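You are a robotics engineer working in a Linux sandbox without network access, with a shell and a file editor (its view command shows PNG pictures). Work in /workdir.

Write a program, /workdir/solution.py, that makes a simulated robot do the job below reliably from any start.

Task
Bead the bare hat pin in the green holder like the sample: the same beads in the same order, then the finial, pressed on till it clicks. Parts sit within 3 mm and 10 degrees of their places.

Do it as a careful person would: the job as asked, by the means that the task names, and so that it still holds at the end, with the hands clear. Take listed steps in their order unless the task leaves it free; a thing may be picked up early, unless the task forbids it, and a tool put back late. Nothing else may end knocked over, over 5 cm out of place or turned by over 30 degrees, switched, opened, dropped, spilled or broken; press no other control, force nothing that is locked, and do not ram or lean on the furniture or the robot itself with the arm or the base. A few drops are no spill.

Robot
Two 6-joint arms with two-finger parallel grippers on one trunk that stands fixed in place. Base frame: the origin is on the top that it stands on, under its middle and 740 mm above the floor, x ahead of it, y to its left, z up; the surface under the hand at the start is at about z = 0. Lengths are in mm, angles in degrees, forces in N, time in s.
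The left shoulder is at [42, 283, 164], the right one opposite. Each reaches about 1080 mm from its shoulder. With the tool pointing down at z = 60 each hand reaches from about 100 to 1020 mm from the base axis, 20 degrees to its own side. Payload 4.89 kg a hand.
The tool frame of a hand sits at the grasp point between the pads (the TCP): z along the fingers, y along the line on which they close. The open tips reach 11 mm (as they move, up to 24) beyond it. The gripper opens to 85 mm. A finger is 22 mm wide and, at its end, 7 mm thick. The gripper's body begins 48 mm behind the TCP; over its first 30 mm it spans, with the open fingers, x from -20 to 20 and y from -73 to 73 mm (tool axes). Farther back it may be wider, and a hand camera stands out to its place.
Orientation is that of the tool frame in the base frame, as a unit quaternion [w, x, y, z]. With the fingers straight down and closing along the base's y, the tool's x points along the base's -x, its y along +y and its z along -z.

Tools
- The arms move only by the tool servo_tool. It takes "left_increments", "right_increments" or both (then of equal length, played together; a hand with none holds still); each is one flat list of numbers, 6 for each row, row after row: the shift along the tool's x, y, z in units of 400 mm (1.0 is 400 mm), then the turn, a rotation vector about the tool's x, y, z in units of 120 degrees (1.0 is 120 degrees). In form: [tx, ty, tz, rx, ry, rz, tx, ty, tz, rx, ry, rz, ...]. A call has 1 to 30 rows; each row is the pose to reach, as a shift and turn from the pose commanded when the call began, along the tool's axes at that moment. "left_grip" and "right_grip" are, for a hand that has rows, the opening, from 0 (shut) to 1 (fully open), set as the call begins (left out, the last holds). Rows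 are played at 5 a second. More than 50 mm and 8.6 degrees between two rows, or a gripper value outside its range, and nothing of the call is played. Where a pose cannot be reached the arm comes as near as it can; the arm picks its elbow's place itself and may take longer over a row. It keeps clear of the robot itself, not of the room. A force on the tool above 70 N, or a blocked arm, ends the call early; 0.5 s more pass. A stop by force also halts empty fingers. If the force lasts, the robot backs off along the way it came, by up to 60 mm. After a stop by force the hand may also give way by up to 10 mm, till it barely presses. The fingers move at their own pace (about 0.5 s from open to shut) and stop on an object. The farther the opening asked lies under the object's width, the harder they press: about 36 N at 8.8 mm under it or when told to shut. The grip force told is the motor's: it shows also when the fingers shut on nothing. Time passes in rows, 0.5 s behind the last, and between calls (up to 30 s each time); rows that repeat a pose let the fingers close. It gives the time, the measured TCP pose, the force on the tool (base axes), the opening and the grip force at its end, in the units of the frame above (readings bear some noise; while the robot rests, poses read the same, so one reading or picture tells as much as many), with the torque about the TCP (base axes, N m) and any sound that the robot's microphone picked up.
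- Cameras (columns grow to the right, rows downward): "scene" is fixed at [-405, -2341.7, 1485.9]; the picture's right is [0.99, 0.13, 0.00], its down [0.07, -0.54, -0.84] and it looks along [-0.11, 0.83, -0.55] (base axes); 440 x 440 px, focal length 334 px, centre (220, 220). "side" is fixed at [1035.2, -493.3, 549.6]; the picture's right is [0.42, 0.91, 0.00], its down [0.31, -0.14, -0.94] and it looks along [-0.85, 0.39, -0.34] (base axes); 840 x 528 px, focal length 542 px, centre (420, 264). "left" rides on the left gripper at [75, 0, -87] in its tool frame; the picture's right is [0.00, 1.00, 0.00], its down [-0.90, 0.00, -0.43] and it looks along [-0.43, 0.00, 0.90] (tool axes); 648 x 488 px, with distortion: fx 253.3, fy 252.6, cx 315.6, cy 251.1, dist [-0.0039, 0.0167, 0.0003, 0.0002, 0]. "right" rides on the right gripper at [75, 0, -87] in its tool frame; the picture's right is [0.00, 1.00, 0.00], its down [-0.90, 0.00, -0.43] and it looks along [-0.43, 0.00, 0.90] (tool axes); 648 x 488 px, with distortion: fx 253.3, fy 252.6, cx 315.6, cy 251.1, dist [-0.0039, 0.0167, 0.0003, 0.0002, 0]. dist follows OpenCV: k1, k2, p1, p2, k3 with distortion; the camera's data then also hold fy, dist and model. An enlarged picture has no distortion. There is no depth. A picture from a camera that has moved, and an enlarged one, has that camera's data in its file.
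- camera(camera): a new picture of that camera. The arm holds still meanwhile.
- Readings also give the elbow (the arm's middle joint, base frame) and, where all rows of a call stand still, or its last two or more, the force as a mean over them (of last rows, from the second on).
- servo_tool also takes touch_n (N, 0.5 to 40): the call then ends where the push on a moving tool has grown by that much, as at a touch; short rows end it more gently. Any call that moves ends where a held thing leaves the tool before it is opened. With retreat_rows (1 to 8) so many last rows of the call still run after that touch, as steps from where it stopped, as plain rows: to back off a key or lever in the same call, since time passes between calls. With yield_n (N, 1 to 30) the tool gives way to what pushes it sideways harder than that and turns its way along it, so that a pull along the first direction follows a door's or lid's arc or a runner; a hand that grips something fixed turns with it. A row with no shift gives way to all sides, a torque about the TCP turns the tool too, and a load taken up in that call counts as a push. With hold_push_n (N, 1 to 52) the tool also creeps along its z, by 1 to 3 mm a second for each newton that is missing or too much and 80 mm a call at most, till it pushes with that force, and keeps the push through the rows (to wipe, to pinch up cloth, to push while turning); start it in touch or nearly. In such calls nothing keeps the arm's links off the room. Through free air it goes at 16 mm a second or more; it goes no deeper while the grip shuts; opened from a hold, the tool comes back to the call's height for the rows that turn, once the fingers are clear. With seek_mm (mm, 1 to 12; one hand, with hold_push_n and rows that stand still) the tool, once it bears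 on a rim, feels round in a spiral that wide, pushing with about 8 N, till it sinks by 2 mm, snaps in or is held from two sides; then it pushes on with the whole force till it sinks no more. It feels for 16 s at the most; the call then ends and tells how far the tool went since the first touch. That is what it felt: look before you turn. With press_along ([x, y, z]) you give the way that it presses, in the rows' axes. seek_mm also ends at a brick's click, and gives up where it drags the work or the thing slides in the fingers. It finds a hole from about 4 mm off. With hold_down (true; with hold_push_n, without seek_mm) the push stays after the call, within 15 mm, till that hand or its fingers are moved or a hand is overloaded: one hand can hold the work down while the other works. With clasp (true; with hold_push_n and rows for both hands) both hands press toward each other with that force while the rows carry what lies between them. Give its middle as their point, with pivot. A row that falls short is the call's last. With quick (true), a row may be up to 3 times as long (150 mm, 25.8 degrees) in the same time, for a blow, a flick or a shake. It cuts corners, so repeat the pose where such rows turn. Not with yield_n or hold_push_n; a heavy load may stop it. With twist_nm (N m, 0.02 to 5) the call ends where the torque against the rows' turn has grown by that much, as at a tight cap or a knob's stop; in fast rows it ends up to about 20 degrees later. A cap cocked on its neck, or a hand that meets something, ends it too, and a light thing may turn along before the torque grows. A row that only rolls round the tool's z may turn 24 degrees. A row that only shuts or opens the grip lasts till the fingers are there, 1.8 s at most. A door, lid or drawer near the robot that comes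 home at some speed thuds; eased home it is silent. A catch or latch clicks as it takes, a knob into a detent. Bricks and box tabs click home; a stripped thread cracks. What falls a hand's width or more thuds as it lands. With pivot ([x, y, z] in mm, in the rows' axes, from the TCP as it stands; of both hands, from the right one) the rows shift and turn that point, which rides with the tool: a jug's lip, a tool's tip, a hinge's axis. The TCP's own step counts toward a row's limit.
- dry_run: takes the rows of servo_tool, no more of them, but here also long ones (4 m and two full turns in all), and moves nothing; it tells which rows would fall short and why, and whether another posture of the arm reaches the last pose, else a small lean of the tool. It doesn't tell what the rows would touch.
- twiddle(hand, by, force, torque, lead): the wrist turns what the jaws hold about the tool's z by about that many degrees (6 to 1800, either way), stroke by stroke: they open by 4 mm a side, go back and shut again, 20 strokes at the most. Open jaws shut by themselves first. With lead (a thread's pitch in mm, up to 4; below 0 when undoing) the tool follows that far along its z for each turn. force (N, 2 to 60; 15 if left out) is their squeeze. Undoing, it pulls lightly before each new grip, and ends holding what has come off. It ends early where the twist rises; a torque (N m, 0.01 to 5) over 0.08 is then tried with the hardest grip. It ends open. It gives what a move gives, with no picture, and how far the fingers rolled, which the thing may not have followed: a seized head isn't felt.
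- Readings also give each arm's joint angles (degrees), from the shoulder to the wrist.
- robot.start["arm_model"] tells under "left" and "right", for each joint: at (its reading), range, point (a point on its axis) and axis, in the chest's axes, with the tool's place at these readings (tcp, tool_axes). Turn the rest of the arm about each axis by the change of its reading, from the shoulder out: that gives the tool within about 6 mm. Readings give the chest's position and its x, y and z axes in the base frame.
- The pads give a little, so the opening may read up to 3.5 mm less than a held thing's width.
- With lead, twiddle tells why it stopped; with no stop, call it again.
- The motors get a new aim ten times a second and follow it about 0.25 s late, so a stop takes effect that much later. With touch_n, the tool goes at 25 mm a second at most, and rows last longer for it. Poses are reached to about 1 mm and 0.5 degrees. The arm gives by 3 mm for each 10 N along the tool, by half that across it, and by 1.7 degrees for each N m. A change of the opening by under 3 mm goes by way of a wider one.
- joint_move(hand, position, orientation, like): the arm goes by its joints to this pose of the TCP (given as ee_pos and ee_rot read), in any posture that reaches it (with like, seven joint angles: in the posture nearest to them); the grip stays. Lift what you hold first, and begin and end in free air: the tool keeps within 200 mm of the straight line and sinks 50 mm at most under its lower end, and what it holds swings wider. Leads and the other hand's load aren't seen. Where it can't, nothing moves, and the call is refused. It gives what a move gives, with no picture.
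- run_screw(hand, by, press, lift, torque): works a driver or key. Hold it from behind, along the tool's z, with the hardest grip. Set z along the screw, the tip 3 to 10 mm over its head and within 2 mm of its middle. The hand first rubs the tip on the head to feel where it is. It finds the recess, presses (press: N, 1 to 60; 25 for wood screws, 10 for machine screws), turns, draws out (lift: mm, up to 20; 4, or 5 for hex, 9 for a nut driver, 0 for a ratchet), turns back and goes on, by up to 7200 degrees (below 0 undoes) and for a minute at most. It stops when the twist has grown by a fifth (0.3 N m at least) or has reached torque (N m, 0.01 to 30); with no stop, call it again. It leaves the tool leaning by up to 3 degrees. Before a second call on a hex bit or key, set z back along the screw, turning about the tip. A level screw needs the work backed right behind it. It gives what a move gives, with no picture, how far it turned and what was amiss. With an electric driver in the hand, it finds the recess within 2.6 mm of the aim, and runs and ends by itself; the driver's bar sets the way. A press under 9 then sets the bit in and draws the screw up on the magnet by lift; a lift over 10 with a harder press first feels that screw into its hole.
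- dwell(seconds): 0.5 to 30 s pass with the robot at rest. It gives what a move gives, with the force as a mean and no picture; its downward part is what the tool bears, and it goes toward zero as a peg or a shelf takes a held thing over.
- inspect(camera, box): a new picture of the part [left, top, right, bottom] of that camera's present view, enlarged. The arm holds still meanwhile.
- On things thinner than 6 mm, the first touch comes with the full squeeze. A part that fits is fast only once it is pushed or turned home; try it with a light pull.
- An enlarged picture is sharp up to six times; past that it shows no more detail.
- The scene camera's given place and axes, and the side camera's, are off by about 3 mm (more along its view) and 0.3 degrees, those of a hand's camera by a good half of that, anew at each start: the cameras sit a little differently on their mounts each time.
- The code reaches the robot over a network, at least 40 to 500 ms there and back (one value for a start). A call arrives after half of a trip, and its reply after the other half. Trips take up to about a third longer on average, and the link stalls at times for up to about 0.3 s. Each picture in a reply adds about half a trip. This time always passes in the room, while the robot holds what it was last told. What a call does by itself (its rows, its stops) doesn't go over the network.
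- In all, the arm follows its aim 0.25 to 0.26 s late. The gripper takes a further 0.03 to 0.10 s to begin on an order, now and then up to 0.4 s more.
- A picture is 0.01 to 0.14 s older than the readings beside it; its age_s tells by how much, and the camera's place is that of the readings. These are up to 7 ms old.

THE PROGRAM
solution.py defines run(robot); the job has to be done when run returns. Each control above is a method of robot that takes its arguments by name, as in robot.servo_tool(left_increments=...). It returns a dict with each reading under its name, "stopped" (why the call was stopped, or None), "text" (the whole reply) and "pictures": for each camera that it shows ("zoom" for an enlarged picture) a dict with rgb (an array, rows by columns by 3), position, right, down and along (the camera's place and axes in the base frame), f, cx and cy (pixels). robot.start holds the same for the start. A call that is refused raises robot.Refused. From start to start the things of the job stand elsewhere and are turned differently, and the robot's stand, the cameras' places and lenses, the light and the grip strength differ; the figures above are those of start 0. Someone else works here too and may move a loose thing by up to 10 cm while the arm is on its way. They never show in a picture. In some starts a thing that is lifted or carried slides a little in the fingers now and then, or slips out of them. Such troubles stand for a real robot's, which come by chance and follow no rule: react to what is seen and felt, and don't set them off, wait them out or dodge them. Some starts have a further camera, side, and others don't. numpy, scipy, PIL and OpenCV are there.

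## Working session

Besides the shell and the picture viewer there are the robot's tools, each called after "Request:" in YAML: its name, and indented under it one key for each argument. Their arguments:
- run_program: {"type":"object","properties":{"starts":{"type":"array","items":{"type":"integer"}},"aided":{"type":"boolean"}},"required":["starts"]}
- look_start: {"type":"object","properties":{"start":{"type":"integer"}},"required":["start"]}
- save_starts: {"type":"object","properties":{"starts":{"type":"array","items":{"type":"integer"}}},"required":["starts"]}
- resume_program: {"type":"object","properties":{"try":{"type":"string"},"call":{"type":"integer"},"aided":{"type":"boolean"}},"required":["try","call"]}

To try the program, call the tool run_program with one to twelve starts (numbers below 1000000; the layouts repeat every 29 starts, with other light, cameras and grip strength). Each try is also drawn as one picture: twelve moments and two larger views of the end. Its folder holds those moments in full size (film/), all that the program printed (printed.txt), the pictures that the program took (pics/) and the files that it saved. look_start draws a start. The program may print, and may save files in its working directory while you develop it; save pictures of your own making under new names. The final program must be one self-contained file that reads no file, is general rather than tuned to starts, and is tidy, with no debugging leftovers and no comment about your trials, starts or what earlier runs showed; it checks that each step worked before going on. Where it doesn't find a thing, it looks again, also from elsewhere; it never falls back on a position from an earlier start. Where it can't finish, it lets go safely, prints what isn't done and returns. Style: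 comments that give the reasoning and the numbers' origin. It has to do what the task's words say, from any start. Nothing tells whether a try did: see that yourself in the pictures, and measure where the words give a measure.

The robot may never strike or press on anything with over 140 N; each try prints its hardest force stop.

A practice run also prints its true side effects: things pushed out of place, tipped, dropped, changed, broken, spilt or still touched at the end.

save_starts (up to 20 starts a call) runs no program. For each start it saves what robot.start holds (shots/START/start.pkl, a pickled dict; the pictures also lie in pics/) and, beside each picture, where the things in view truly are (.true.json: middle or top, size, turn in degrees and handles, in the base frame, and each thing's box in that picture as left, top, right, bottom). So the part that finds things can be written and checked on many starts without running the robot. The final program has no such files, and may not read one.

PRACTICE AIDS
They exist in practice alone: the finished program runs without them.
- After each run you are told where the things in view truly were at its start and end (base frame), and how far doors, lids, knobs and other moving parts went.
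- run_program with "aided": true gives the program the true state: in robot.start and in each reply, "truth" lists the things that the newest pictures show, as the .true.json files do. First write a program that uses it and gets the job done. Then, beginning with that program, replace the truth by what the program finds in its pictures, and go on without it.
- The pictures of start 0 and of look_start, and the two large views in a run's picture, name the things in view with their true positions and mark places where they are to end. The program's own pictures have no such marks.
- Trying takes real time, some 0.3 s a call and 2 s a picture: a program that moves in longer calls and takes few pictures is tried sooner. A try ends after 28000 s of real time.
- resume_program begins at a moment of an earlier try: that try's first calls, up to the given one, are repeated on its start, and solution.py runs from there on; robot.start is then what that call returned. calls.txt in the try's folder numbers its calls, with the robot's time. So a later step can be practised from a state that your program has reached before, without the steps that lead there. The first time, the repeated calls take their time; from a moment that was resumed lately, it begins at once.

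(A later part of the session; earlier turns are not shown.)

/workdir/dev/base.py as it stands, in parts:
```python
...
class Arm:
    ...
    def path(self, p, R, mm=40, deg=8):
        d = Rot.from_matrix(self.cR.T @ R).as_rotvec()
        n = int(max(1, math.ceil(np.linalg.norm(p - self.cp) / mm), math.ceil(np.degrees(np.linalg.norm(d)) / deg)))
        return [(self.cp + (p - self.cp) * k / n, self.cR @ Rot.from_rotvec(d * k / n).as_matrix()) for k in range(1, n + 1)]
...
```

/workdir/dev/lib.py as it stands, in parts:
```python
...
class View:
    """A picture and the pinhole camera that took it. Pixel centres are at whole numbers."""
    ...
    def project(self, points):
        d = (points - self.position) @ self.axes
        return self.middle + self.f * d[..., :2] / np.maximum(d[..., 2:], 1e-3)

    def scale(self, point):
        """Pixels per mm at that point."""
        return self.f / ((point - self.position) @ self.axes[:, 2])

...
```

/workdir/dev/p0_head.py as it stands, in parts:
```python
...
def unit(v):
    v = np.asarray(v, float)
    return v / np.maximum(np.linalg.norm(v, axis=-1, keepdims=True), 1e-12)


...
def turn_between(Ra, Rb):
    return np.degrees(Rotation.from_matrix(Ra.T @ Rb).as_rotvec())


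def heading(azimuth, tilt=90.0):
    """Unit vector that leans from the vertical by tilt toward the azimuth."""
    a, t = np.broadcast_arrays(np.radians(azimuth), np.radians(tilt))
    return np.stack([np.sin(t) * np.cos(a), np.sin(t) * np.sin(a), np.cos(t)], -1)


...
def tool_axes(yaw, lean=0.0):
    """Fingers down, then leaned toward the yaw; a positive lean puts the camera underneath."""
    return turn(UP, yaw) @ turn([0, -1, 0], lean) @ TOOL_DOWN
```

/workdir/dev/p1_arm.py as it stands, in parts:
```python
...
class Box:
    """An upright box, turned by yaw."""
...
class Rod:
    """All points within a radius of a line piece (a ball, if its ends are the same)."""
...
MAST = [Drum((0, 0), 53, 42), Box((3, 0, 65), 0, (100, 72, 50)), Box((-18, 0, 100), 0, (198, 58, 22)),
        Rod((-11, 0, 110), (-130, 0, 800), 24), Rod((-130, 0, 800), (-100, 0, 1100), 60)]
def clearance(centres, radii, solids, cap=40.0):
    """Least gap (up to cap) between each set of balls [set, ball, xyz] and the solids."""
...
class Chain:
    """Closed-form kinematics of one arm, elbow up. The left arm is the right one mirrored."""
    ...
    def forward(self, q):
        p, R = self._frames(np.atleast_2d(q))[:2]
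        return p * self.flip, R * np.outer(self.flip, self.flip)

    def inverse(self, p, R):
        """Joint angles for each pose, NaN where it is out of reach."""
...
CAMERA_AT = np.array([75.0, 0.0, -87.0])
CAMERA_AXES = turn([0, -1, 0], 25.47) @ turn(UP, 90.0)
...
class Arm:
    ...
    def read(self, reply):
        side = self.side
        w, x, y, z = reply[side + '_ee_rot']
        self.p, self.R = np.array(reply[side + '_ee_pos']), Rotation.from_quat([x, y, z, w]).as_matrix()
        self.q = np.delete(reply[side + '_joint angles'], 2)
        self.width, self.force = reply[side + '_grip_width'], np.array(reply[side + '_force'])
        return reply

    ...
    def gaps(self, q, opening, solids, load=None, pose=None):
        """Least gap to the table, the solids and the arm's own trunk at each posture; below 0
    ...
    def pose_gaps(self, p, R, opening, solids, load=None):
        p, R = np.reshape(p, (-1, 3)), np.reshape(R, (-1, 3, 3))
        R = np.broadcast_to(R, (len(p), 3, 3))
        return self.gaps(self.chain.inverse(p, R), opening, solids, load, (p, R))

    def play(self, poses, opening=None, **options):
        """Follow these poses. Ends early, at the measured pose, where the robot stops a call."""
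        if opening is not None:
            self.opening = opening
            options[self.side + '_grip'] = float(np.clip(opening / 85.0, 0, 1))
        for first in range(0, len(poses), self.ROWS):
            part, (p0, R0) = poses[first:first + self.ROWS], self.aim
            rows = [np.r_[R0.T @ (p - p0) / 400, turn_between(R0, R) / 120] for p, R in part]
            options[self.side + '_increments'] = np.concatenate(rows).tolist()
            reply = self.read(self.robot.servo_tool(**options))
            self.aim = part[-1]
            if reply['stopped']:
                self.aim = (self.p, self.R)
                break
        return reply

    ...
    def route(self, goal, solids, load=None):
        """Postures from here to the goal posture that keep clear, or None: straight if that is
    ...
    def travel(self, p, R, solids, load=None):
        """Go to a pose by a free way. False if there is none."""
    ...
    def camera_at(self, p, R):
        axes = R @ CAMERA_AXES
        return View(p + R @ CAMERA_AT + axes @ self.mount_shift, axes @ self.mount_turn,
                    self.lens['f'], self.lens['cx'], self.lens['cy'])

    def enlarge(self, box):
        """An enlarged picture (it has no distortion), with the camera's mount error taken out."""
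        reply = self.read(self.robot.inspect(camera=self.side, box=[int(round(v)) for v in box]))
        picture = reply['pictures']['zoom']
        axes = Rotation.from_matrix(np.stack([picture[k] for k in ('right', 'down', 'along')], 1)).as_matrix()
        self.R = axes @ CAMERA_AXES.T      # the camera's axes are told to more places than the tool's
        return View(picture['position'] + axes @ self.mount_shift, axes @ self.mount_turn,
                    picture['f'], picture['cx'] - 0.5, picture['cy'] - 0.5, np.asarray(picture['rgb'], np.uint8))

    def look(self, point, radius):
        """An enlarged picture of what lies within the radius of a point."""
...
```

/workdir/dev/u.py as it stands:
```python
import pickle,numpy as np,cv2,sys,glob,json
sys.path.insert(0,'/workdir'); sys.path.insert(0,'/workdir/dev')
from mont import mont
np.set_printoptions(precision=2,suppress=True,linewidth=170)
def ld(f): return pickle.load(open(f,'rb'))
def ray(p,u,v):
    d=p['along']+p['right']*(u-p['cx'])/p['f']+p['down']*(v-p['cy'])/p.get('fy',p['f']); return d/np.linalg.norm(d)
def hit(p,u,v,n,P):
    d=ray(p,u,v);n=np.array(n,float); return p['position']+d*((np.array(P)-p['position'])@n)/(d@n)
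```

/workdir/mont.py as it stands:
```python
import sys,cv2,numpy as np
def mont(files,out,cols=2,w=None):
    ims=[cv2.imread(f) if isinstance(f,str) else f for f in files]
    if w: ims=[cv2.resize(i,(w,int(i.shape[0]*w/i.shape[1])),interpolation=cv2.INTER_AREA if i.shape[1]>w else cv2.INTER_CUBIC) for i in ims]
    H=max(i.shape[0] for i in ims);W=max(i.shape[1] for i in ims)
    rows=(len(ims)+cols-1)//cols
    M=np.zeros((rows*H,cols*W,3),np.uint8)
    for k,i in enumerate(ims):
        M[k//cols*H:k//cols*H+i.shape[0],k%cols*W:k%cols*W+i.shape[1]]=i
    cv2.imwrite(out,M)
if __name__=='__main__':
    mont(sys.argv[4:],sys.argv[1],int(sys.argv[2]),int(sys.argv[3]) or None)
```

```bash
cd /workdir; df -h /workdir | tail -1; cat > dev/e3.py <<'E'
import pickle, time
class Rec:
    def __init__(self, robot):
        self.r, self.start, self.n, self.truth, self.Refused = robot, robot.start, 0, {}, robot.Refused
        self.note(robot.start)
    def note(self, rep):
        for t in rep.get('truth', []):
            if 'size' in t: self.truth[(t['name'], tuple(t['centre']))] = t
    def __getattr__(self, k):
        def f(**kw):
            rep = getattr(self.r, k)(**kw); self.n += 1; self.note(rep); return rep
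        return f

def view_pose(arm, point, directions, distances, solids, blockers):
    grid = [(d * r, yaw, lean) for d in directions for r in distances for yaw in range(-180, 180, 20) for lean in (-25, 0, 20, 40)]
    eye = point + np.array([g[0] for g in grid])
    R = tool_axes(np.array([g[1] for g in grid], float), np.array([g[2] for g in grid], float))
    d = np.einsum('ni,nij->nj', point - eye, R @ CAMERA_AXES)
    ok = (d[:, 2] > 0) & (np.abs(d[:, 0]) < 0.45 * d[:, 2]) & (d[:, 1] > -0.62 * d[:, 2]) & (d[:, 1] < 0.0)
    eye, R = eye[ok], R[ok]
    p = eye - R @ CAMERA_AT
    sight = point + np.linspace(0.06, 1, 30)[:, None] * (eye - point)[:, None]
    ok = clearance(sight, 0, blockers) > 8
    q = arm.chain.inverse(p, R)
    ok &= arm.gaps(q, arm.width, solids) > 20
    if not ok.any(): return None
    cost = np.where(ok, np.abs(q - arm.q).max(1) + 0.5 * np.linalg.norm(eye - point, axis=1), np.inf)
    k = np.argmin(cost)
    return p[k], R[k]

def run(robot):
    robot = Rec(robot)
    arms = {s: Arm(robot, s) for s in ('left', 'right')}
    other = {'left': arms['right'], 'right': arms['left']}
    log = []
    room = {'unknown': [Box((350, -300, 120), 0, (900, 1600, 240))]}
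    def solids(arm): return MAST + sum(room.values(), []) + other[arm.side].solids()
    def park(arm):
        p, R = arm.chain.forward([-100, -5, 50, 45, 90, 0])
        if np.linalg.norm(arm.p - p[0]) > 5: print('park', arm.side, arm.travel(p[0], R[0], solids(arm)))
    def snap(tag, arm, P, r):
        v = arm.look(np.asarray(P, float), r); log.append(dict(tag=tag, n=robot.n, side=arm.side, cam=(v.position, v.axes, v.f, *v.middle), P=P))
    room['unknown'] = [Box((500, -300, 120), 0, (640, 1600, 240))]
    todo = [(470, -320), (290, -320), (110, -320), (110, -70), (290, -70), (470, -70), (470, 180), (290, 180), (110, 180)]
    for side in ('left', 'right'):
        arm = arms[side]; park(other[side]); left = []
        for x, y in todo:
            if side == 'left' and (x, y) not in ((110, -320), (290, -320)): left.append((x, y)); continue
            R = tool_axes(0.); p = np.array([x, y, 430.]) - R @ CAMERA_AT
            if arm.pose_gaps(p, R, 85, solids(arm))[0] > 10 and arm.travel(p, R, solids(arm)): snap('survey', arm, (x + 10, y, 0), 185)
            else: left.append((x, y))
        todo = left
    print('not surveyed', todo)
    T = list(robot.truth.values())
    pin = np.array([t for t in T if t['name'] == 'bare hat pin'][0]['centre']); S = [t for t in T if t['name'] == 'sample hat pin'][0]
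    sc = np.array(S['centre']); back = heading(S['yaw'] + 90)
    tall = {'pin': [Rod(pin * [1, 1, 0], pin + [0, 0, -25], 10), Rod(pin, pin + [0, 0, 87], 2)],
            'sample': [Box(sc * [1, 1, 0] + [0, 0, 20], S['yaw'], (110, 60, 40)), Box(sc + 26 * back, S['yaw'], (80, 4, 230)), Rod(sc, sc + [0, 0, 80], 11)]}
    room = dict(tall); room['low'] = [Box((300, 0, 20), 0, (900, 1600, 40))]; room['props'] = [Box((600, -900, 150), 0, (400, 900, 300))]
    arm = arms['right']
    def view(tag, P, dirs, dists, r, blockers):
        t0 = time.process_time()
        pose = view_pose(arm, P, dirs, dists, solids(arm), blockers + MAST + other[arm.side].solids())
        if pose is None: print('no view', tag); return False
        if not arm.travel(*pose, solids(arm)): print('no way', tag); return False
        snap(tag, arm, P, r); return True
    for az in (180, 240, 300, 120, 60):
        view('pin', pin + [0, 0, 0], heading(np.array([az - 15., az, az + 15]), 35.), (260, 300, 340), 90, tall['sample'])
    view('tip', pin + [0, 0, 87], heading(np.arange(120., 270, 20), 40.), (160, 180, 200), 20, tall['sample'])
    view('tip', pin + [0, 0, 87], heading(np.arange(270., 330, 20), 40.), (160, 180, 200), 20, tall['sample'])
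    view('sample', sc + [0, 0, 30], heading(S['yaw'] - 90 + np.arange(-30., 31, 15), 55.), (240, 280, 320), 75, tall['pin'])
    left = []
    for side in ('right', 'left'):
        arm = arms[side]
        things = [t for t in T if ('bead' in t['name'] and 'board' not in t['name'] and t['name'].split()[0] not in ('red', 'blue', 'orange')) or 'finial' in t['name']] if side == 'right' else left
        if things: park(other[side])
        for t in things:
            P = np.array(t['centre']); bl = sum(tall.values(), [])
            if not view(t['name'], P, np.vstack([heading(np.arange(0., 360, 45), k) for k in (8., 20., 35.)]), (220, 280, 340), 20, bl):
                left.append(t) if side == 'right' else None; continue
            for k in range(2):
                d = unit(arm.camera_at(arm.p, arm.R).position - P); az = np.degrees(np.arctan2(d[1], d[0]))
                view(t['name'], P, heading(az + np.arange(80., 150, 20), 48.), (200, 260, 320), 20, bl) or view(t['name'], P, heading(az - np.arange(60., 180, 20), 45.), (200, 260, 320, 400), 20, bl)
    pickle.dump(dict(log=log, truth=list(robot.truth.values())), open('log.pkl', 'wb'))
    print('cpu', time.process_time())
E
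cat dev/p0_head.py dev/p1_arm.py dev/e3.py > solution.py
```

```text
/dev/vda        252G  1.6G   80G   2% /
```

Request:
run_program:
  starts: [2,6,8]
  aided: true

```text
start 2: the program crashed; ended at 4 s after 2 calls; force stops 0; side effects: none; picture: runs/006_start2/film.png
truly, at the start (base frame, mm): gold wheel bead middle [399.0, -72.0, 5.0], turned 85.0 degrees; teal barrel bead middle [410.0, 6.0, 10.0], turned 55.0 degrees; white round bead middle [341.0, -131.0, 10.0], turned -28.0 degrees; pink cube bead middle [237.0, -291.0, 8.0], turned 31.0 degrees; purple faceted bead middle [203.0, -83.0, 7.0], turned 100.0 degrees; gold wheel bead middle [454.0, -46.0, 5.0], turned 4.0 degrees; pin finial middle [464.0, 226.0, 13.0], turned -136.0 degrees; sample hat pin middle [510.0, -201.0, 115.0], turned -67.0 degrees; bare hat pin middle [350.0, -60.0, 100.0], turned -90.0 degrees; red round bead middle [344.0, -254.0, 19.0], turned -88.0 degrees; bead board middle [313.0, -227.0, 8.0], turned -88.0 degrees; orange barrel bead middle [283.0, -228.0, 20.0], turned -88.0 degrees; blue cube bead middle [310.0, 140.0, 18.0], turned -90.0 degrees; bead board middle [340.0, 140.0, 8.0], turned -90.0 degrees
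truly, at the end (base frame, mm): gold wheel bead middle [399.0, -72.0, 5.0], turned 85.0 degrees; teal barrel bead middle [410.0, 6.0, 10.0], turned 55.0 degrees; white round bead middle [341.0, -131.0, 10.0], turned -28.0 degrees; pink cube bead middle [237.0, -291.0, 8.0], turned 31.0 degrees; purple faceted bead middle [203.0, -83.0, 7.0], turned 100.0 degrees; gold wheel bead middle [454.0, -46.0, 5.0], turned 4.0 degrees; pin finial middle [464.0, 226.0, 13.0], turned -136.0 degrees; sample hat pin middle [510.0, -201.0, 115.0], turned -67.0 degrees; red round bead middle [344.0, -254.0, 19.0], turned -88.0 degrees; bare hat pin middle [350.0, -60.0, 100.0], turned -90.0 degrees; bead board middle [313.0, -227.0, 8.0], turned -88.0 degrees; blue cube bead middle [310.0, 140.0, 18.0], turned -90.0 degrees; orange barrel bead middle [283.0, -228.0, 20.0], turned -88.0 degrees; letter a type middle [376.0, -543.0, 20.0], turned -90.0 degrees; bead board middle [340.0, 140.0, 8.0], turned -90.0 degrees
park right False
park left False
Traceback (most recent call last):
  File "solution.py", line 480, in run
    if arm.pose_gaps(p, R, 85, solids(arm))[0] > 10 and arm.travel(p, R, solids(arm)): snap('survey', arm, (x + 10, y, 0), 185)
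                                                                                       ~~~~^^^^^^^^^^^^^^^^^^^^^^^^^^^^^^^^^^^^
  File "solution.py", line 472, in snap
    v = arm.look(np.asarray(P, float), r); log.append(dict(tag=tag, n=robot.n, side=arm.side, cam=(v.position, v.axes, v.f, *v.middle), P=P))
  File "solution.py", line 429, in look
    return self.enlarge(np.r_[middle - half, middle + half])
           ~~~~~~~~~~~~^^^^^^^^^^^^^^^^^^^^^^^^^^^^^^^^^^^^^
  File "solution.py", line 416, in enlarge
    reply = self.read(self.robot.inspect(camera=self.side, box=[int(round(v)) for v in box]))
  File "solution.py", line 263, in read
    w, x, y, z = reply[side + '_ee_rot']
                 ~~~~~^^^^^^^^^^^^^^^^^^
KeyError: 'right_ee_rot'

start 6: the program crashed; ended at 4 s after 2 calls; force stops 0; side effects: none; picture: runs/006_start6/film.png
truly, at the start (base frame, mm): gold wheel bead middle [347.0, 20.0, 5.0], turned 149.0 degrees; teal barrel bead middle [73.0, -12.0, 10.0], turned 22.0 degrees; white round bead middle [251.0, 13.0, 19.0], turned 104.0 degrees; pink cube bead middle [98.0, -205.0, 8.0], turned -112.0 degrees; purple faceted bead middle [69.0, -123.0, 7.0], turned -70.0 degrees; gold wheel bead middle [396.0, -123.0, 5.0], turned 49.0 degrees; pin finial middle [351.0, 66.0, 13.0], turned 171.0 degrees; sample hat pin middle [463.0, -50.0, 115.0], turned -97.0 degrees; vacuum pot lid middle [920.0, 230.0, 198.0], turned to -0.0 degrees (shut 0.0, open 100.0)
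truly, at the end (base frame, mm): gold wheel bead middle [347.0, 20.0, 5.0], turned 149.0 degrees; teal barrel bead middle [73.0, -12.0, 10.0], turned 22.0 degrees; white round bead middle [251.0, 13.0, 19.0], turned 104.0 degrees; pink cube bead middle [98.0, -205.0, 8.0], turned -112.0 degrees; purple faceted bead middle [69.0, -123.0, 7.0], turned -70.0 degrees; gold wheel bead middle [396.0, -123.0, 5.0], turned 49.0 degrees; pin finial middle [351.0, 66.0, 13.0], turned 171.0 degrees; sample hat pin middle [463.0, -50.0, 115.0], turned -97.0 degrees; red round bead middle [270.0, -288.0, 19.0], turned -90.0 degrees; vacuum pot lid middle [920.0, 230.0, 198.0], turned to -0.0 degrees (shut 0.0, open 100.0); vacuum pot switch middle [855.0, 102.0, 98.0], turned to 0.0 degrees (shut 0.0, open 90.0)
truly, parts that move: vacuum pot lid turns from 0 (shut) to 100 (open) degrees: -0 at the start, -0 to -0 on the way, -0 at the end; vacuum pot switch turns from 0 (shut) to 90 (open) degrees: 0 at the start, 0 to 0 on the way, 0 at the end
park right False
park left False
Traceback (most recent call last):
  File "solution.py", line 480, in run
    if arm.pose_gaps(p, R, 85, solids(arm))[0] > 10 and arm.travel(p, R, solids(arm)): snap('survey', arm, (x + 10, y, 0), 185)
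                                                                                       ~~~~^^^^^^^^^^^^^^^^^^^^^^^^^^^^^^^^^^^^
  File "solution.py", line 472, in snap
    v = arm.look(np.asarray(P, float), r); log.append(dict(tag=tag, n=robot.n, side=arm.side, cam=(v.position, v.axes, v.f, *v.middle), P=P))
  File "solution.py", line 429, in look
    return self.enlarge(np.r_[middle - half, middle + half])
           ~~~~~~~~~~~~^^^^^^^^^^^^^^^^^^^^^^^^^^^^^^^^^^^^^
  File "solution.py", line 416, in enlarge
    reply = self.read(self.robot.inspect(camera=self.side, box=[int(round(v)) for v in box]))
  File "solution.py", line 263, in read
    w, x, y, z = reply[side + '_ee_rot']
                 ~~~~~^^^^^^^^^^^^^^^^^^
KeyError: 'right_ee_rot'

start 8: the program crashed; ended at 5 s after 2 calls; force stops 0; side effects: none; picture: runs/006_start8/film.png
truly, at the start (base frame, mm): teal barrel bead middle [116.0, -129.0, 10.0], turned -99.0 degrees; white round bead middle [433.0, 62.0, 9.0], turned 142.0 degrees; pink cube bead middle [162.0, 19.0, 8.0], turned 0.0 degrees; purple faceted bead middle [228.0, 71.0, 7.0], turned -71.0 degrees; gold wheel bead middle [381.0, -32.0, 5.0], turned -160.0 degrees; pin finial middle [237.0, 297.0, 8.0], turned -2.0 degrees; sample hat pin middle [407.0, -164.0, 115.0], turned -116.0 degrees; bare hat pin middle [250.0, -10.0, 100.0], turned -90.0 degrees; pliers middle [878.0, 1.0, 68.0], turned 90.0 degrees; vacuum pot switch middle [855.0, 152.0, 98.0], turned to 0.0 degrees (shut 0.0, open 90.0)
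truly, at the end (base frame, mm): teal barrel bead middle [116.0, -129.0, 10.0], turned -99.0 degrees; white round bead middle [433.0, 62.0, 9.0], turned 142.0 degrees; pink cube bead middle [162.0, 19.0, 8.0], turned 0.0 degrees; purple faceted bead middle [228.0, 71.0, 7.0], turned -71.0 degrees; gold wheel bead middle [381.0, -32.0, 5.0], turned -160.0 degrees; pin finial middle [237.0, 297.0, 8.0], turned -2.0 degrees; sample hat pin middle [407.0, -164.0, 115.0], turned -116.0 degrees; red round bead middle [270.0, -238.0, 19.0], turned -90.0 degrees
truly, parts that move: vacuum pot switch turns from 0 (shut) to 90 (open) degrees: 0 at the start, 0 to 0 on the way, 0 at the end
park right False
park left False
Traceback (most recent call last):
  File "solution.py", line 480, in run
    if arm.pose_gaps(p, R, 85, solids(arm))[0] > 10 and arm.travel(p, R, solids(arm)): snap('survey', arm, (x + 10, y, 0), 185)
                                                                                       ~~~~^^^^^^^^^^^^^^^^^^^^^^^^^^^^^^^^^^^^
  File "solution.py", line 472, in snap
    v = arm.look(np.asarray(P, float), r); log.append(dict(tag=tag, n=robot.n, side=arm.side, cam=(v.position, v.axes, v.f, *v.middle), P=P))
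  File "solution.py", line 429, in look
    return self.enlarge(np.r_[middle - half, middle + half])
           ~~~~~~~~~~~~^^^^^^^^^^^^^^^^^^^^^^^^^^^^^^^^^^^^^
  File "solution.py", line 416, in enlarge
    reply = self.read(self.robot.inspect(camera=self.side, box=[int(round(v)) for v in box]))
  File "solution.py", line 263, in read
    w, x, y, z = reply[side + '_ee_rot']
                 ~~~~~^^^^^^^^^^^^^^^^^^
KeyError: 'right_ee_rot'
```

```bash
cd /workdir; python3 - <<'E'
s=open('dev/p1_arm.py').read()
s=s.replace("""        reply = self.read(self.robot.inspect(camera=self.side, box=[int(round(v)) for v in box]))
        picture = reply['pictures']['zoom']
""","""        picture = self.robot.inspect(camera=self.side, box=[int(round(v)) for v in box])['pictures']['zoom']
""")
s=s.replace("""        self.R = axes @ CAMERA_AXES.T      # the camera's axes are told to more places than the tool's
""","""        # The picture's own data tell the tool's pose at that moment, and to more places.
        self.R = axes @ CAMERA_AXES.T
        self.p = picture['position'] - self.R @ CAMERA_AT
""")
open('dev/p1_arm.py','w').write(s)
E
cat dev/p0_head.py dev/p1_arm.py > dev/lib.py
cat > dev/fake.py <<'E'
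from u import *
import lib
from lib import Rotation
def truth_of(s):
    T={}
    for f in glob.glob(f'/workdir/shots/{s}/pics/*.true.json'):
        for t in json.load(open(f))['things']:
            if 'size' in t: T[(t['name'],tuple(t['centre']))]=t
    return list(T.values())
class Fake:
    class Refused(Exception): pass
    def __init__(self,s,truth=None):
        self.start=ld(f'/workdir/shots/{s}/start.pkl'); self.start['truth']=truth or truth_of(s)
        self.ch={k:lib.Chain(self.start,k) for k in('left','right')}
        self.pose={k:(np.array(self.start[k+'_ee_pos']),lib.TOOL_DOWN) for k in self.ch}
        self.w={k:85. for k in self.ch}; self.rows=0; self.calls=0; self.pics=0
    def rep(self):
        r=dict(stopped=None,text='')
        for k,(p,R) in self.pose.items():
            x,y,z,w=Rotation.from_matrix(R).as_quat()
            q=self.ch[k].inverse(p,R)[0]; assert not np.isnan(q).any(),(k,p)
            r.update({k+'_ee_pos':list(p),k+'_ee_rot':[w,x,y,z],k+'_joint angles':list(np.insert(q,2,0)),k+'_grip_width':self.w[k],k+'_force':[0,0,0]})
        return r
    def servo_tool(self,**kw):
        self.calls+=1
        for k in self.ch:
            if k+'_increments' in kw:
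                rows=np.reshape(kw[k+'_increments'],(-1,6)); p0,R0=self.pose[k]; self.rows+=len(rows); assert len(rows)<=30
                for r in rows:
                    p,R=p0+R0@r[:3]*400,R0@Rotation.from_rotvec(np.radians(r[3:]*120)).as_matrix()
                    assert np.linalg.norm(p-self.pose[k][0])<=50 and np.linalg.norm(lib.turn_between(R,self.pose[k][1]))<=8.6
                    self.pose[k]=(p,R)
            if k+'_grip' in kw: self.w[k]=kw[k+'_grip']*85
        return self.rep()
    def inspect(self,camera,box):
        self.pics+=1
        p,R=self.pose[camera]; A=R@lib.CAMERA_AXES; s=648/(box[2]-box[0])
        return dict(pictures=dict(zoom=dict(position=p+R@lib.CAMERA_AT,right=A[:,0],down=A[:,1],along=A[:,2],f=253.3*s,cx=(315.6-box[0])*s,cy=(251.1-box[1])*s,rgb=np.zeros((488,648,3),np.uint8))))
E
python3 - <<'E'
import sys; sys.path.insert(0,'dev')
from fake import *
from lib import *
r=Fake(2); a=Arm(r,'right'); b=Arm(r,'left')
q=[-100,-5,50,45,90,0]; p,R=a.chain.forward(q); print(p,a.chain.inverse(p,R),a.gaps(q,85,[]),a.gaps(a.q,85,[]),a.gaps(a.q,85,b.solids()),a.gaps(a.q,85,MAST))
for sol in ([],MAST,b.solids()):
    print(a.route(np.array(q,float),sol))
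E
```

```text
[[ 133.   -778.21  622.51]] [[-100.   -5.   50.   45.   90.    0.]] [40.] [40.] [40.] [40.]
[[   3.8    4.5   88.4   92.9   90.     3.8]
 [-100.    -5.    50.    45.    90.     0. ]]
[[   3.8    4.5   88.4   92.9   90.     3.8]
 [-100.    -5.    50.    45.    90.     0. ]]
[[   3.8    4.5   88.4   92.9   90.     3.8]
 [-100.    -5.    50.    45.    90.     0. ]]
```

```bash
cd /workdir; sed -i "s/room\['unknown'\] = \[Box((500, -300, 120), 0, (640, 1600, 240))\]/room['unknown'] = [Box((450, 0, 120), 0, (560, 440, 240)), Box((550, 0, 120), 0, (460, 1600, 240))]/; s/room\['low'\] = \[Box((300, 0, 20), 0, (900, 1600, 40))\]/room['low'] = [Box((300, 0, 15), 0, (900, 1600, 30))]/" dev/e3.py
sed -i "s/snap('survey', arm, (x + 10, y, 0), 185)/snap('survey', arm, (x + 10, y, 0), 185); (x, y) == (110, -70) and robot.camera(camera=side)/" dev/e3.py
cat dev/p0_head.py dev/p1_arm.py dev/e3.py > solution.py; cd /tmp; python3 - <<'E'
import sys,time; sys.path.insert(0,'/workdir/dev')
from fake import *
import solution
for s in (2,8,18,21):
    r=Fake(s); t=time.time(); solution.run(r); print(s,r.calls,r.pics,r.rows,time.time()-t)
E
```

```text
park right True
park left TrueTraceback (most recent call last):
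  File "<stdin>", line 5, in <module>
  File "/workdir/solution.py", line 481, in run
    if arm.pose_gaps(p, R, 85, solids(arm))[0] > 10 and arm.travel(p, R, solids(arm)): snap('survey', arm, (x + 10, y, 0), 185); (x, y) == (110, -70) and robot.camera(camera=side)
                                                                                                                                                          ~~~~~~~~~~~~^^^^^^^^^^^^^
  File "/workdir/solution.py", line 442, in f
    rep = getattr(self.r, k)(**kw); self.n += 1; self.note(rep); return rep
          ~~~~~~~^^^^^^^^^^^
AttributeError: 'Fake' object has no attribute 'camera'
```

```bash
cd /workdir; echo "    def camera(self,camera): return {}" >> dev/fake.py; cd /tmp; python3 - <<'E'
import sys,time; sys.path.insert(0,'/workdir/dev')
from fake import *
import solution
for s in (2,8,18,21):
    r=Fake(s); t=time.time(); solution.run(r); print(s,r.calls,r.pics,r.rows,time.time()-t)
E
```

```text
park right True
park left True
not surveyed []
no view pink cube bead
cpu 4.424340484
2 58 38 781 3.4643752574920654
park right True
park left True
not surveyed []
no view pin finial
cpu 7.463774739
8 49 35 689 3.03517484664917
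park right True
park left True
not surveyed []
no view white round bead
cpu 10.703627585
18 50 32 742 3.238088369369507
park right True
park left True
not surveyed []
no view white round bead
no view gold wheel bead
cpu 13.890212261
21 55 38 739 3.1812257766723633
```

Request:
run_program:
  starts: [2,8,10]
  aided: true

```text
start 2: the program ran to its end; ended at 201 s after 97 calls; force stops 0; side effects: none; picture: runs/007_start2/film.png
truly, at the start (base frame, mm): gold wheel bead middle [399.0, -72.0, 5.0], turned 85.0 degrees; teal barrel bead middle [410.0, 6.0, 10.0], turned 55.0 degrees; white round bead middle [341.0, -131.0, 10.0], turned -28.0 degrees; pink cube bead middle [237.0, -291.0, 8.0], turned 31.0 degrees; purple faceted bead middle [203.0, -83.0, 7.0], turned 100.0 degrees; gold wheel bead middle [454.0, -46.0, 5.0], turned 4.0 degrees; pin finial middle [464.0, 226.0, 13.0], turned -136.0 degrees; sample hat pin middle [510.0, -201.0, 115.0], turned -67.0 degrees; bare hat pin middle [350.0, -60.0, 100.0], turned -90.0 degrees; red round bead middle [344.0, -254.0, 19.0], turned -88.0 degrees; bead board middle [313.0, -227.0, 8.0], turned -88.0 degrees; orange barrel bead middle [283.0, -228.0, 20.0], turned -88.0 degrees; blue cube bead middle [310.0, 140.0, 18.0], turned -90.0 degrees; bead board middle [340.0, 140.0, 8.0], turned -90.0 degrees
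truly, at the end (base frame, mm): gold wheel bead middle [399.0, -72.0, 5.0], turned 85.0 degrees; teal barrel bead middle [410.0, 6.0, 10.0], turned 55.0 degrees; white round bead middle [341.0, -131.0, 10.0], turned -28.0 degrees; pink cube bead middle [237.0, -291.0, 8.0], turned 31.0 degrees; purple faceted bead middle [203.0, -83.0, 7.0], turned 100.0 degrees; gold wheel bead middle [454.0, -46.0, 5.0], turned 4.0 degrees; pin finial middle [464.0, 226.0, 13.0], turned -136.0 degrees; bead board middle [340.0, 140.0, 8.0], turned -90.0 degrees; blue cube bead middle [310.0, 140.0, 18.0], turned -90.0 degrees; bare hat pin middle [350.0, -60.0, 100.0], turned -90.0 degrees; sample hat pin middle [510.0, -201.0, 115.0], turned -67.0 degrees
truly, parts that move: vacuum pot lid turns from 0 (shut) to 100 (open) degrees: -0 at the start, -0 to -0 on the way, -0 at the end
park right True
park left True
not surveyed []
no view pink cube bead
cpu 5.190379164

start 8: the program ran to its end; ended at 218 s after 94 calls; force stops 0; side effects: none; picture: runs/007_start8/film.png
truly, at the start (base frame, mm): teal barrel bead middle [116.0, -129.0, 10.0], turned -99.0 degrees; white round bead middle [433.0, 62.0, 9.0], turned 142.0 degrees; pink cube bead middle [162.0, 19.0, 8.0], turned 0.0 degrees; purple faceted bead middle [228.0, 71.0, 7.0], turned -71.0 degrees; gold wheel bead middle [381.0, -32.0, 5.0], turned -160.0 degrees; pin finial middle [237.0, 297.0, 8.0], turned -2.0 degrees; sample hat pin middle [407.0, -164.0, 115.0], turned -116.0 degrees; bare hat pin middle [250.0, -10.0, 100.0], turned -90.0 degrees; pliers middle [878.0, 1.0, 68.0], turned 90.0 degrees; vacuum pot switch middle [855.0, 152.0, 98.0], turned to 0.0 degrees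 (shut 0.0, open 90.0)
truly, at the end (base frame, mm): gold wheel bead middle [81.0, 70.0, 5.0], turned -132.0 degrees; teal barrel bead middle [116.0, -129.0, 10.0], turned -99.0 degrees; white round bead middle [433.0, 62.0, 9.0], turned 142.0 degrees; pink cube bead middle [162.0, 19.0, 8.0], turned 0.0 degrees; purple faceted bead middle [228.0, 71.0, 7.0], turned -71.0 degrees; gold wheel bead middle [381.0, -32.0, 5.0], turned -160.0 degrees; pin finial middle [237.0, 297.0, 8.0], turned -2.0 degrees; blue cube bead middle [221.0, 184.0, 18.0], turned -88.0 degrees; bare hat pin middle [250.0, -10.0, 100.0], turned -90.0 degrees; bead board middle [251.0, 186.0, 8.0], turned -88.0 degrees; orange barrel bead middle [210.0, -210.0, 20.0], turned -90.0 degrees; bead board middle [240.0, -210.0, 8.0], turned -90.0 degrees; red round bead middle [270.0, -238.0, 19.0], turned -90.0 degrees; sample hat pin middle [407.0, -164.0, 115.0], turned -116.0 degrees
truly, parts that move: vacuum pot switch turns from 0 (shut) to 90 (open) degrees: 0 at the start, 0 to 0 on the way, 0 at the end; vacuum pot lid turns from 0 (shut) to 100 (open) degrees: -0 at the start, -0 to -0 on the way, -0 at the end
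park right True
park left True
not surveyed []
no view gold wheel bead
cpu 5.185373652

start 10: the program ran to its end; ended at 235 s after 96 calls; force stops 0; side effects: none; picture: runs/007_start10/film.png
truly, at the start (base frame, mm): gold wheel bead middle [129.0, -136.0, 5.0], turned 149.0 degrees; teal barrel bead middle [387.0, -121.0, 8.0], turned -102.0 degrees; white round bead middle [375.0, -140.0, 9.0], turned 113.0 degrees; pink cube bead middle [262.0, 50.0, 8.0], turned 106.0 degrees; purple faceted bead middle [264.0, -21.0, 7.0], turned 95.0 degrees; gold wheel bead middle [400.0, -241.0, 5.0], turned -78.0 degrees; pin finial middle [401.0, 35.0, 23.0], turned 18.0 degrees; blue cube bead middle [377.0, 99.0, 18.0], turned -106.0 degrees; bead board middle [406.0, 91.0, 8.0], turned -106.0 degrees; sample hat pin middle [523.0, -176.0, 115.0], turned -110.0 degrees; bare hat pin middle [300.0, -110.0, 100.0], turned -90.0 degrees; vacuum pot switch middle [905.0, 52.0, 98.0], turned to 0.0 degrees (shut 0.0, open 90.0); red round bead middle [320.0, -338.0, 19.0], turned -90.0 degrees; vacuum pot lid middle [970.0, 180.0, 198.0], turned to -0.0 degrees (shut 0.0, open 100.0)
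truly, at the end (base frame, mm): gold wheel bead middle [129.0, -136.0, 5.0], turned 149.0 degrees; teal barrel bead middle [387.0, -121.0, 8.0], turned -102.0 degrees; white round bead middle [375.0, -140.0, 9.0], turned 113.0 degrees; pink cube bead middle [262.0, 50.0, 8.0], turned 106.0 degrees; purple faceted bead middle [264.0, -21.0, 7.0], turned 95.0 degrees; gold wheel bead middle [400.0, -241.0, 5.0], turned -78.0 degrees; pin finial middle [401.0, 35.0, 23.0], turned 18.0 degrees; bead board middle [406.0, 91.0, 8.0], turned -106.0 degrees; blue cube bead middle [377.0, 99.0, 18.0], turned -106.0 degrees; bare hat pin middle [300.0, -110.0, 100.0], turned -90.0 degrees; sample hat pin middle [523.0, -176.0, 115.0], turned -110.0 degrees; bench stool middle [490.0, 130.0, -425.0], turned 60.0 degrees; bead board middle [290.0, -310.0, 8.0], turned -90.0 degrees; orange barrel bead middle [260.0, -310.0, 20.0], turned -90.0 degrees
truly, parts that move: vacuum pot switch turns from 0 (shut) to 90 (open) degrees: 0 at the start, 0 to 0 on the way, 0 at the end; vacuum pot lid turns from 0 (shut) to 100 (open) degrees: -0 at the start, -0 to -0 on the way, -0 at the end
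park right True
park left True
not surveyed []
cpu 5.255155287
```

```bash
cd /workdir; ls -l --time-style=full-iso runs/007_start*/log.pkl runs/007_start*/film.png runs/007_start*/solution.py | cut -c30-; cat >> dev/u.py <<'E'
def load_run(d,View):
    L=ld(d+'/log.pkl')
    for e in L['log']:
        e['view']=View(*e['cam'],cv2.imread(f"{d}/pics/{e['n']+1:03d}_zoom.png")[...,::-1].copy())
    return L
def bgr(v): return np.ascontiguousarray(v.rgb[...,::-1])
E
python3 - <<'E'
import sys; sys.path.insert(0,'dev')
from u import *
from lib import *
L=load_run('runs/007_start10',View)
mont([bgr(e['view']) for e in L['log'] if e['tag']=='survey'],'/tmp/m.png',3)
ims=[]
for s in (2,8,10):
    L=load_run(f'runs/007_start{s}',View)
    for e in L['log']:
        if 'bead' in e['tag'] or 'finial' in e['tag']:
            v=e['view']; c=v.project(e['P']); k=v.scale(e['P'])*18/90
            ims.append(cv2.warpAffine(bgr(v),np.array([[k,0,c[0]-90*k],[0,k,c[1]-90*k]]),(180,180),flags=cv2.WARP_INVERSE_MAP|cv2.INTER_LINEAR))
mont(ims,'/tmp/m2.png',9)
E
```

```text
984 1970-01-01 00:00:00.000000000 +0000 runs/007_start10/film.png
682 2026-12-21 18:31:59.846102114 +0000 runs/007_start10/log.pkl
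559 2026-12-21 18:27:34.857155733 +0000 runs/007_start10/solution.py
754 1970-01-01 00:00:00.000000000 +0000 runs/007_start2/film.png
902 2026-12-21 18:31:29.423442998 +0000 runs/007_start2/log.pkl
559 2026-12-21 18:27:33.791135976 +0000 runs/007_start2/solution.py
837 1970-01-01 00:00:00.000000000 +0000 runs/007_start8/film.png
188 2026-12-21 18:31:45.627923255 +0000 runs/007_start8/log.pkl
559 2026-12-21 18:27:35.023141389 +0000 runs/007_start8/solution.py[ WARN:0@0.801] global loadsave.cpp:275 findDecoder imread_('runs/007_start10/pics/005_zoom.png'): can't open/read file: check file path/integrity
Traceback (most recent call last):
  File "<stdin>", line 4, in <module>
  File "/workdir/dev/u.py", line 13, in load_run
    e['view']=View(*e['cam'],cv2.imread(f"{d}/pics/{e['n']+1:03d}_zoom.png")[...,::-1].copy())
                             ~~~~~~~~~~~~~~~~~~~~~~~~~~~~~~~~~~~~~~~~~~~~~~~^^^^^^^^^^
TypeError: 'NoneType' object is not subscriptable
```

View /tmp/m.png

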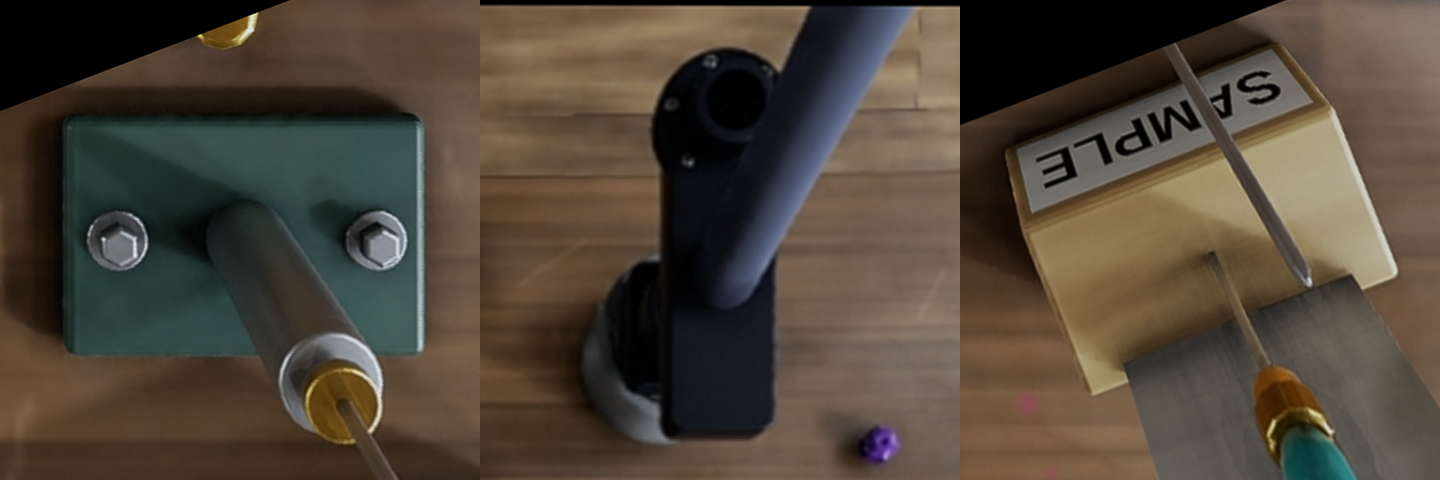

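View /tmp/m2.png

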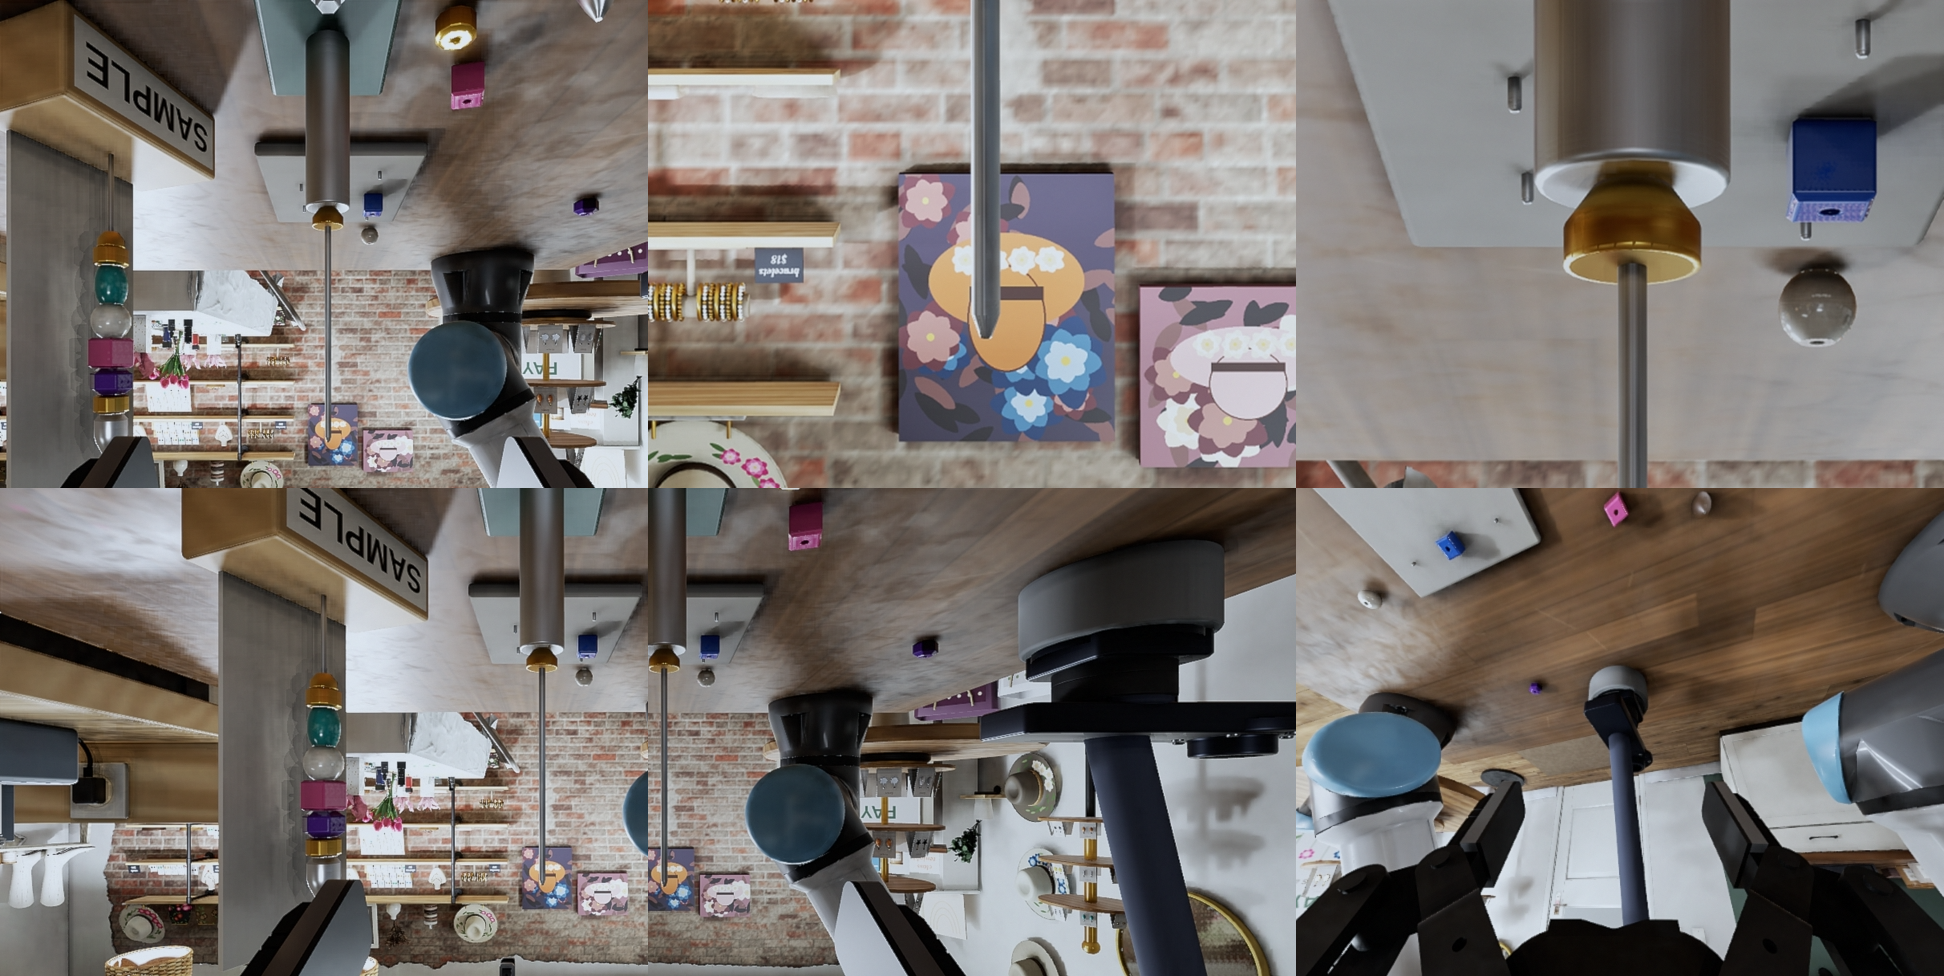

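```bash
cd /workdir; ls runs/007_start10/pics/*.png | wc -l;  ls runs/007_start10/pics/ | grep png | tr '\n' ' '; python3 - <<'E'
s=open('dev/u.py').read()
s=s.replace("""    for e in L['log']:
        e['view']=View(*e['cam'],cv2.imread(f"{d}/pics/{e['n']+1:03d}_zoom.png")[...,::-1].copy())""","""    F=sorted(glob.glob(d+'/pics/*_zoom.png')); assert len(F)==len(L['log']),(len(F),len(L['log']))
    for e,f in zip(L['log'],F):
        e['view']=View(*e['cam'],cv2.imread(f)[...,::-1].copy())""")
s+='''
def crop(v,P,r=18,n=180,img=None):
    c=v.project(np.asarray(P,float)); k=v.scale(np.asarray(P,float))*r/(n/2)
    return cv2.warpAffine(bgr(v) if img is None else img,np.array([[k,0,c[0]-n/2*k],[0,k,c[1]-n/2*k]]),(n,n),flags=cv2.WARP_INVERSE_MAP|cv2.INTER_LINEAR)
'''
open('dev/u.py','w').write(s)
E
rm /tmp/m.png /tmp/m2.png
python3 - <<'E'
import sys; sys.path.insert(0,'dev')
from u import *
from lib import *
L=load_run('runs/007_start10',View)
mont([bgr(e['view']) for e in L['log'] if e['tag']=='survey'],'/tmp/m.png',3,560)
ims=[]
for s in (2,8,10):
    L=load_run(f'runs/007_start{s}',View)
    for e in L['log']:
        if 'bead' in e['tag'] or 'finial' in e['tag']: ims.append(crop(e['view'],e['P'],18,160))
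mont(ims,'/tmp/m2.png',9)
E
```

```text
43
000_left.png 000_right.png 000_scene.png 000_side.png 006_zoom.png 015_zoom.png 017_zoom.png 020_zoom.png 021_right.png 023_zoom.png 026_zoom.png 028_zoom.png 031_zoom.png 033_zoom.png 036_zoom.png 038_zoom.png 041_zoom.png 043_zoom.png 046_zoom.png 048_zoom.png 052_zoom.png 055_zoom.png 057_zoom.png 060_zoom.png 064_zoom.png 066_zoom.png 070_zoom.png 074_zoom.png 076_zoom.png 080_zoom.png 084_zoom.png 087_zoom.png 089_zoom.png 093_zoom.png 095_zoom.png 099_zoom.png 101_zoom.png 105_zoom.png 108_zoom.png 113_zoom.png 116_zoom.png 119_zoom.png 122_zoom.png 
```

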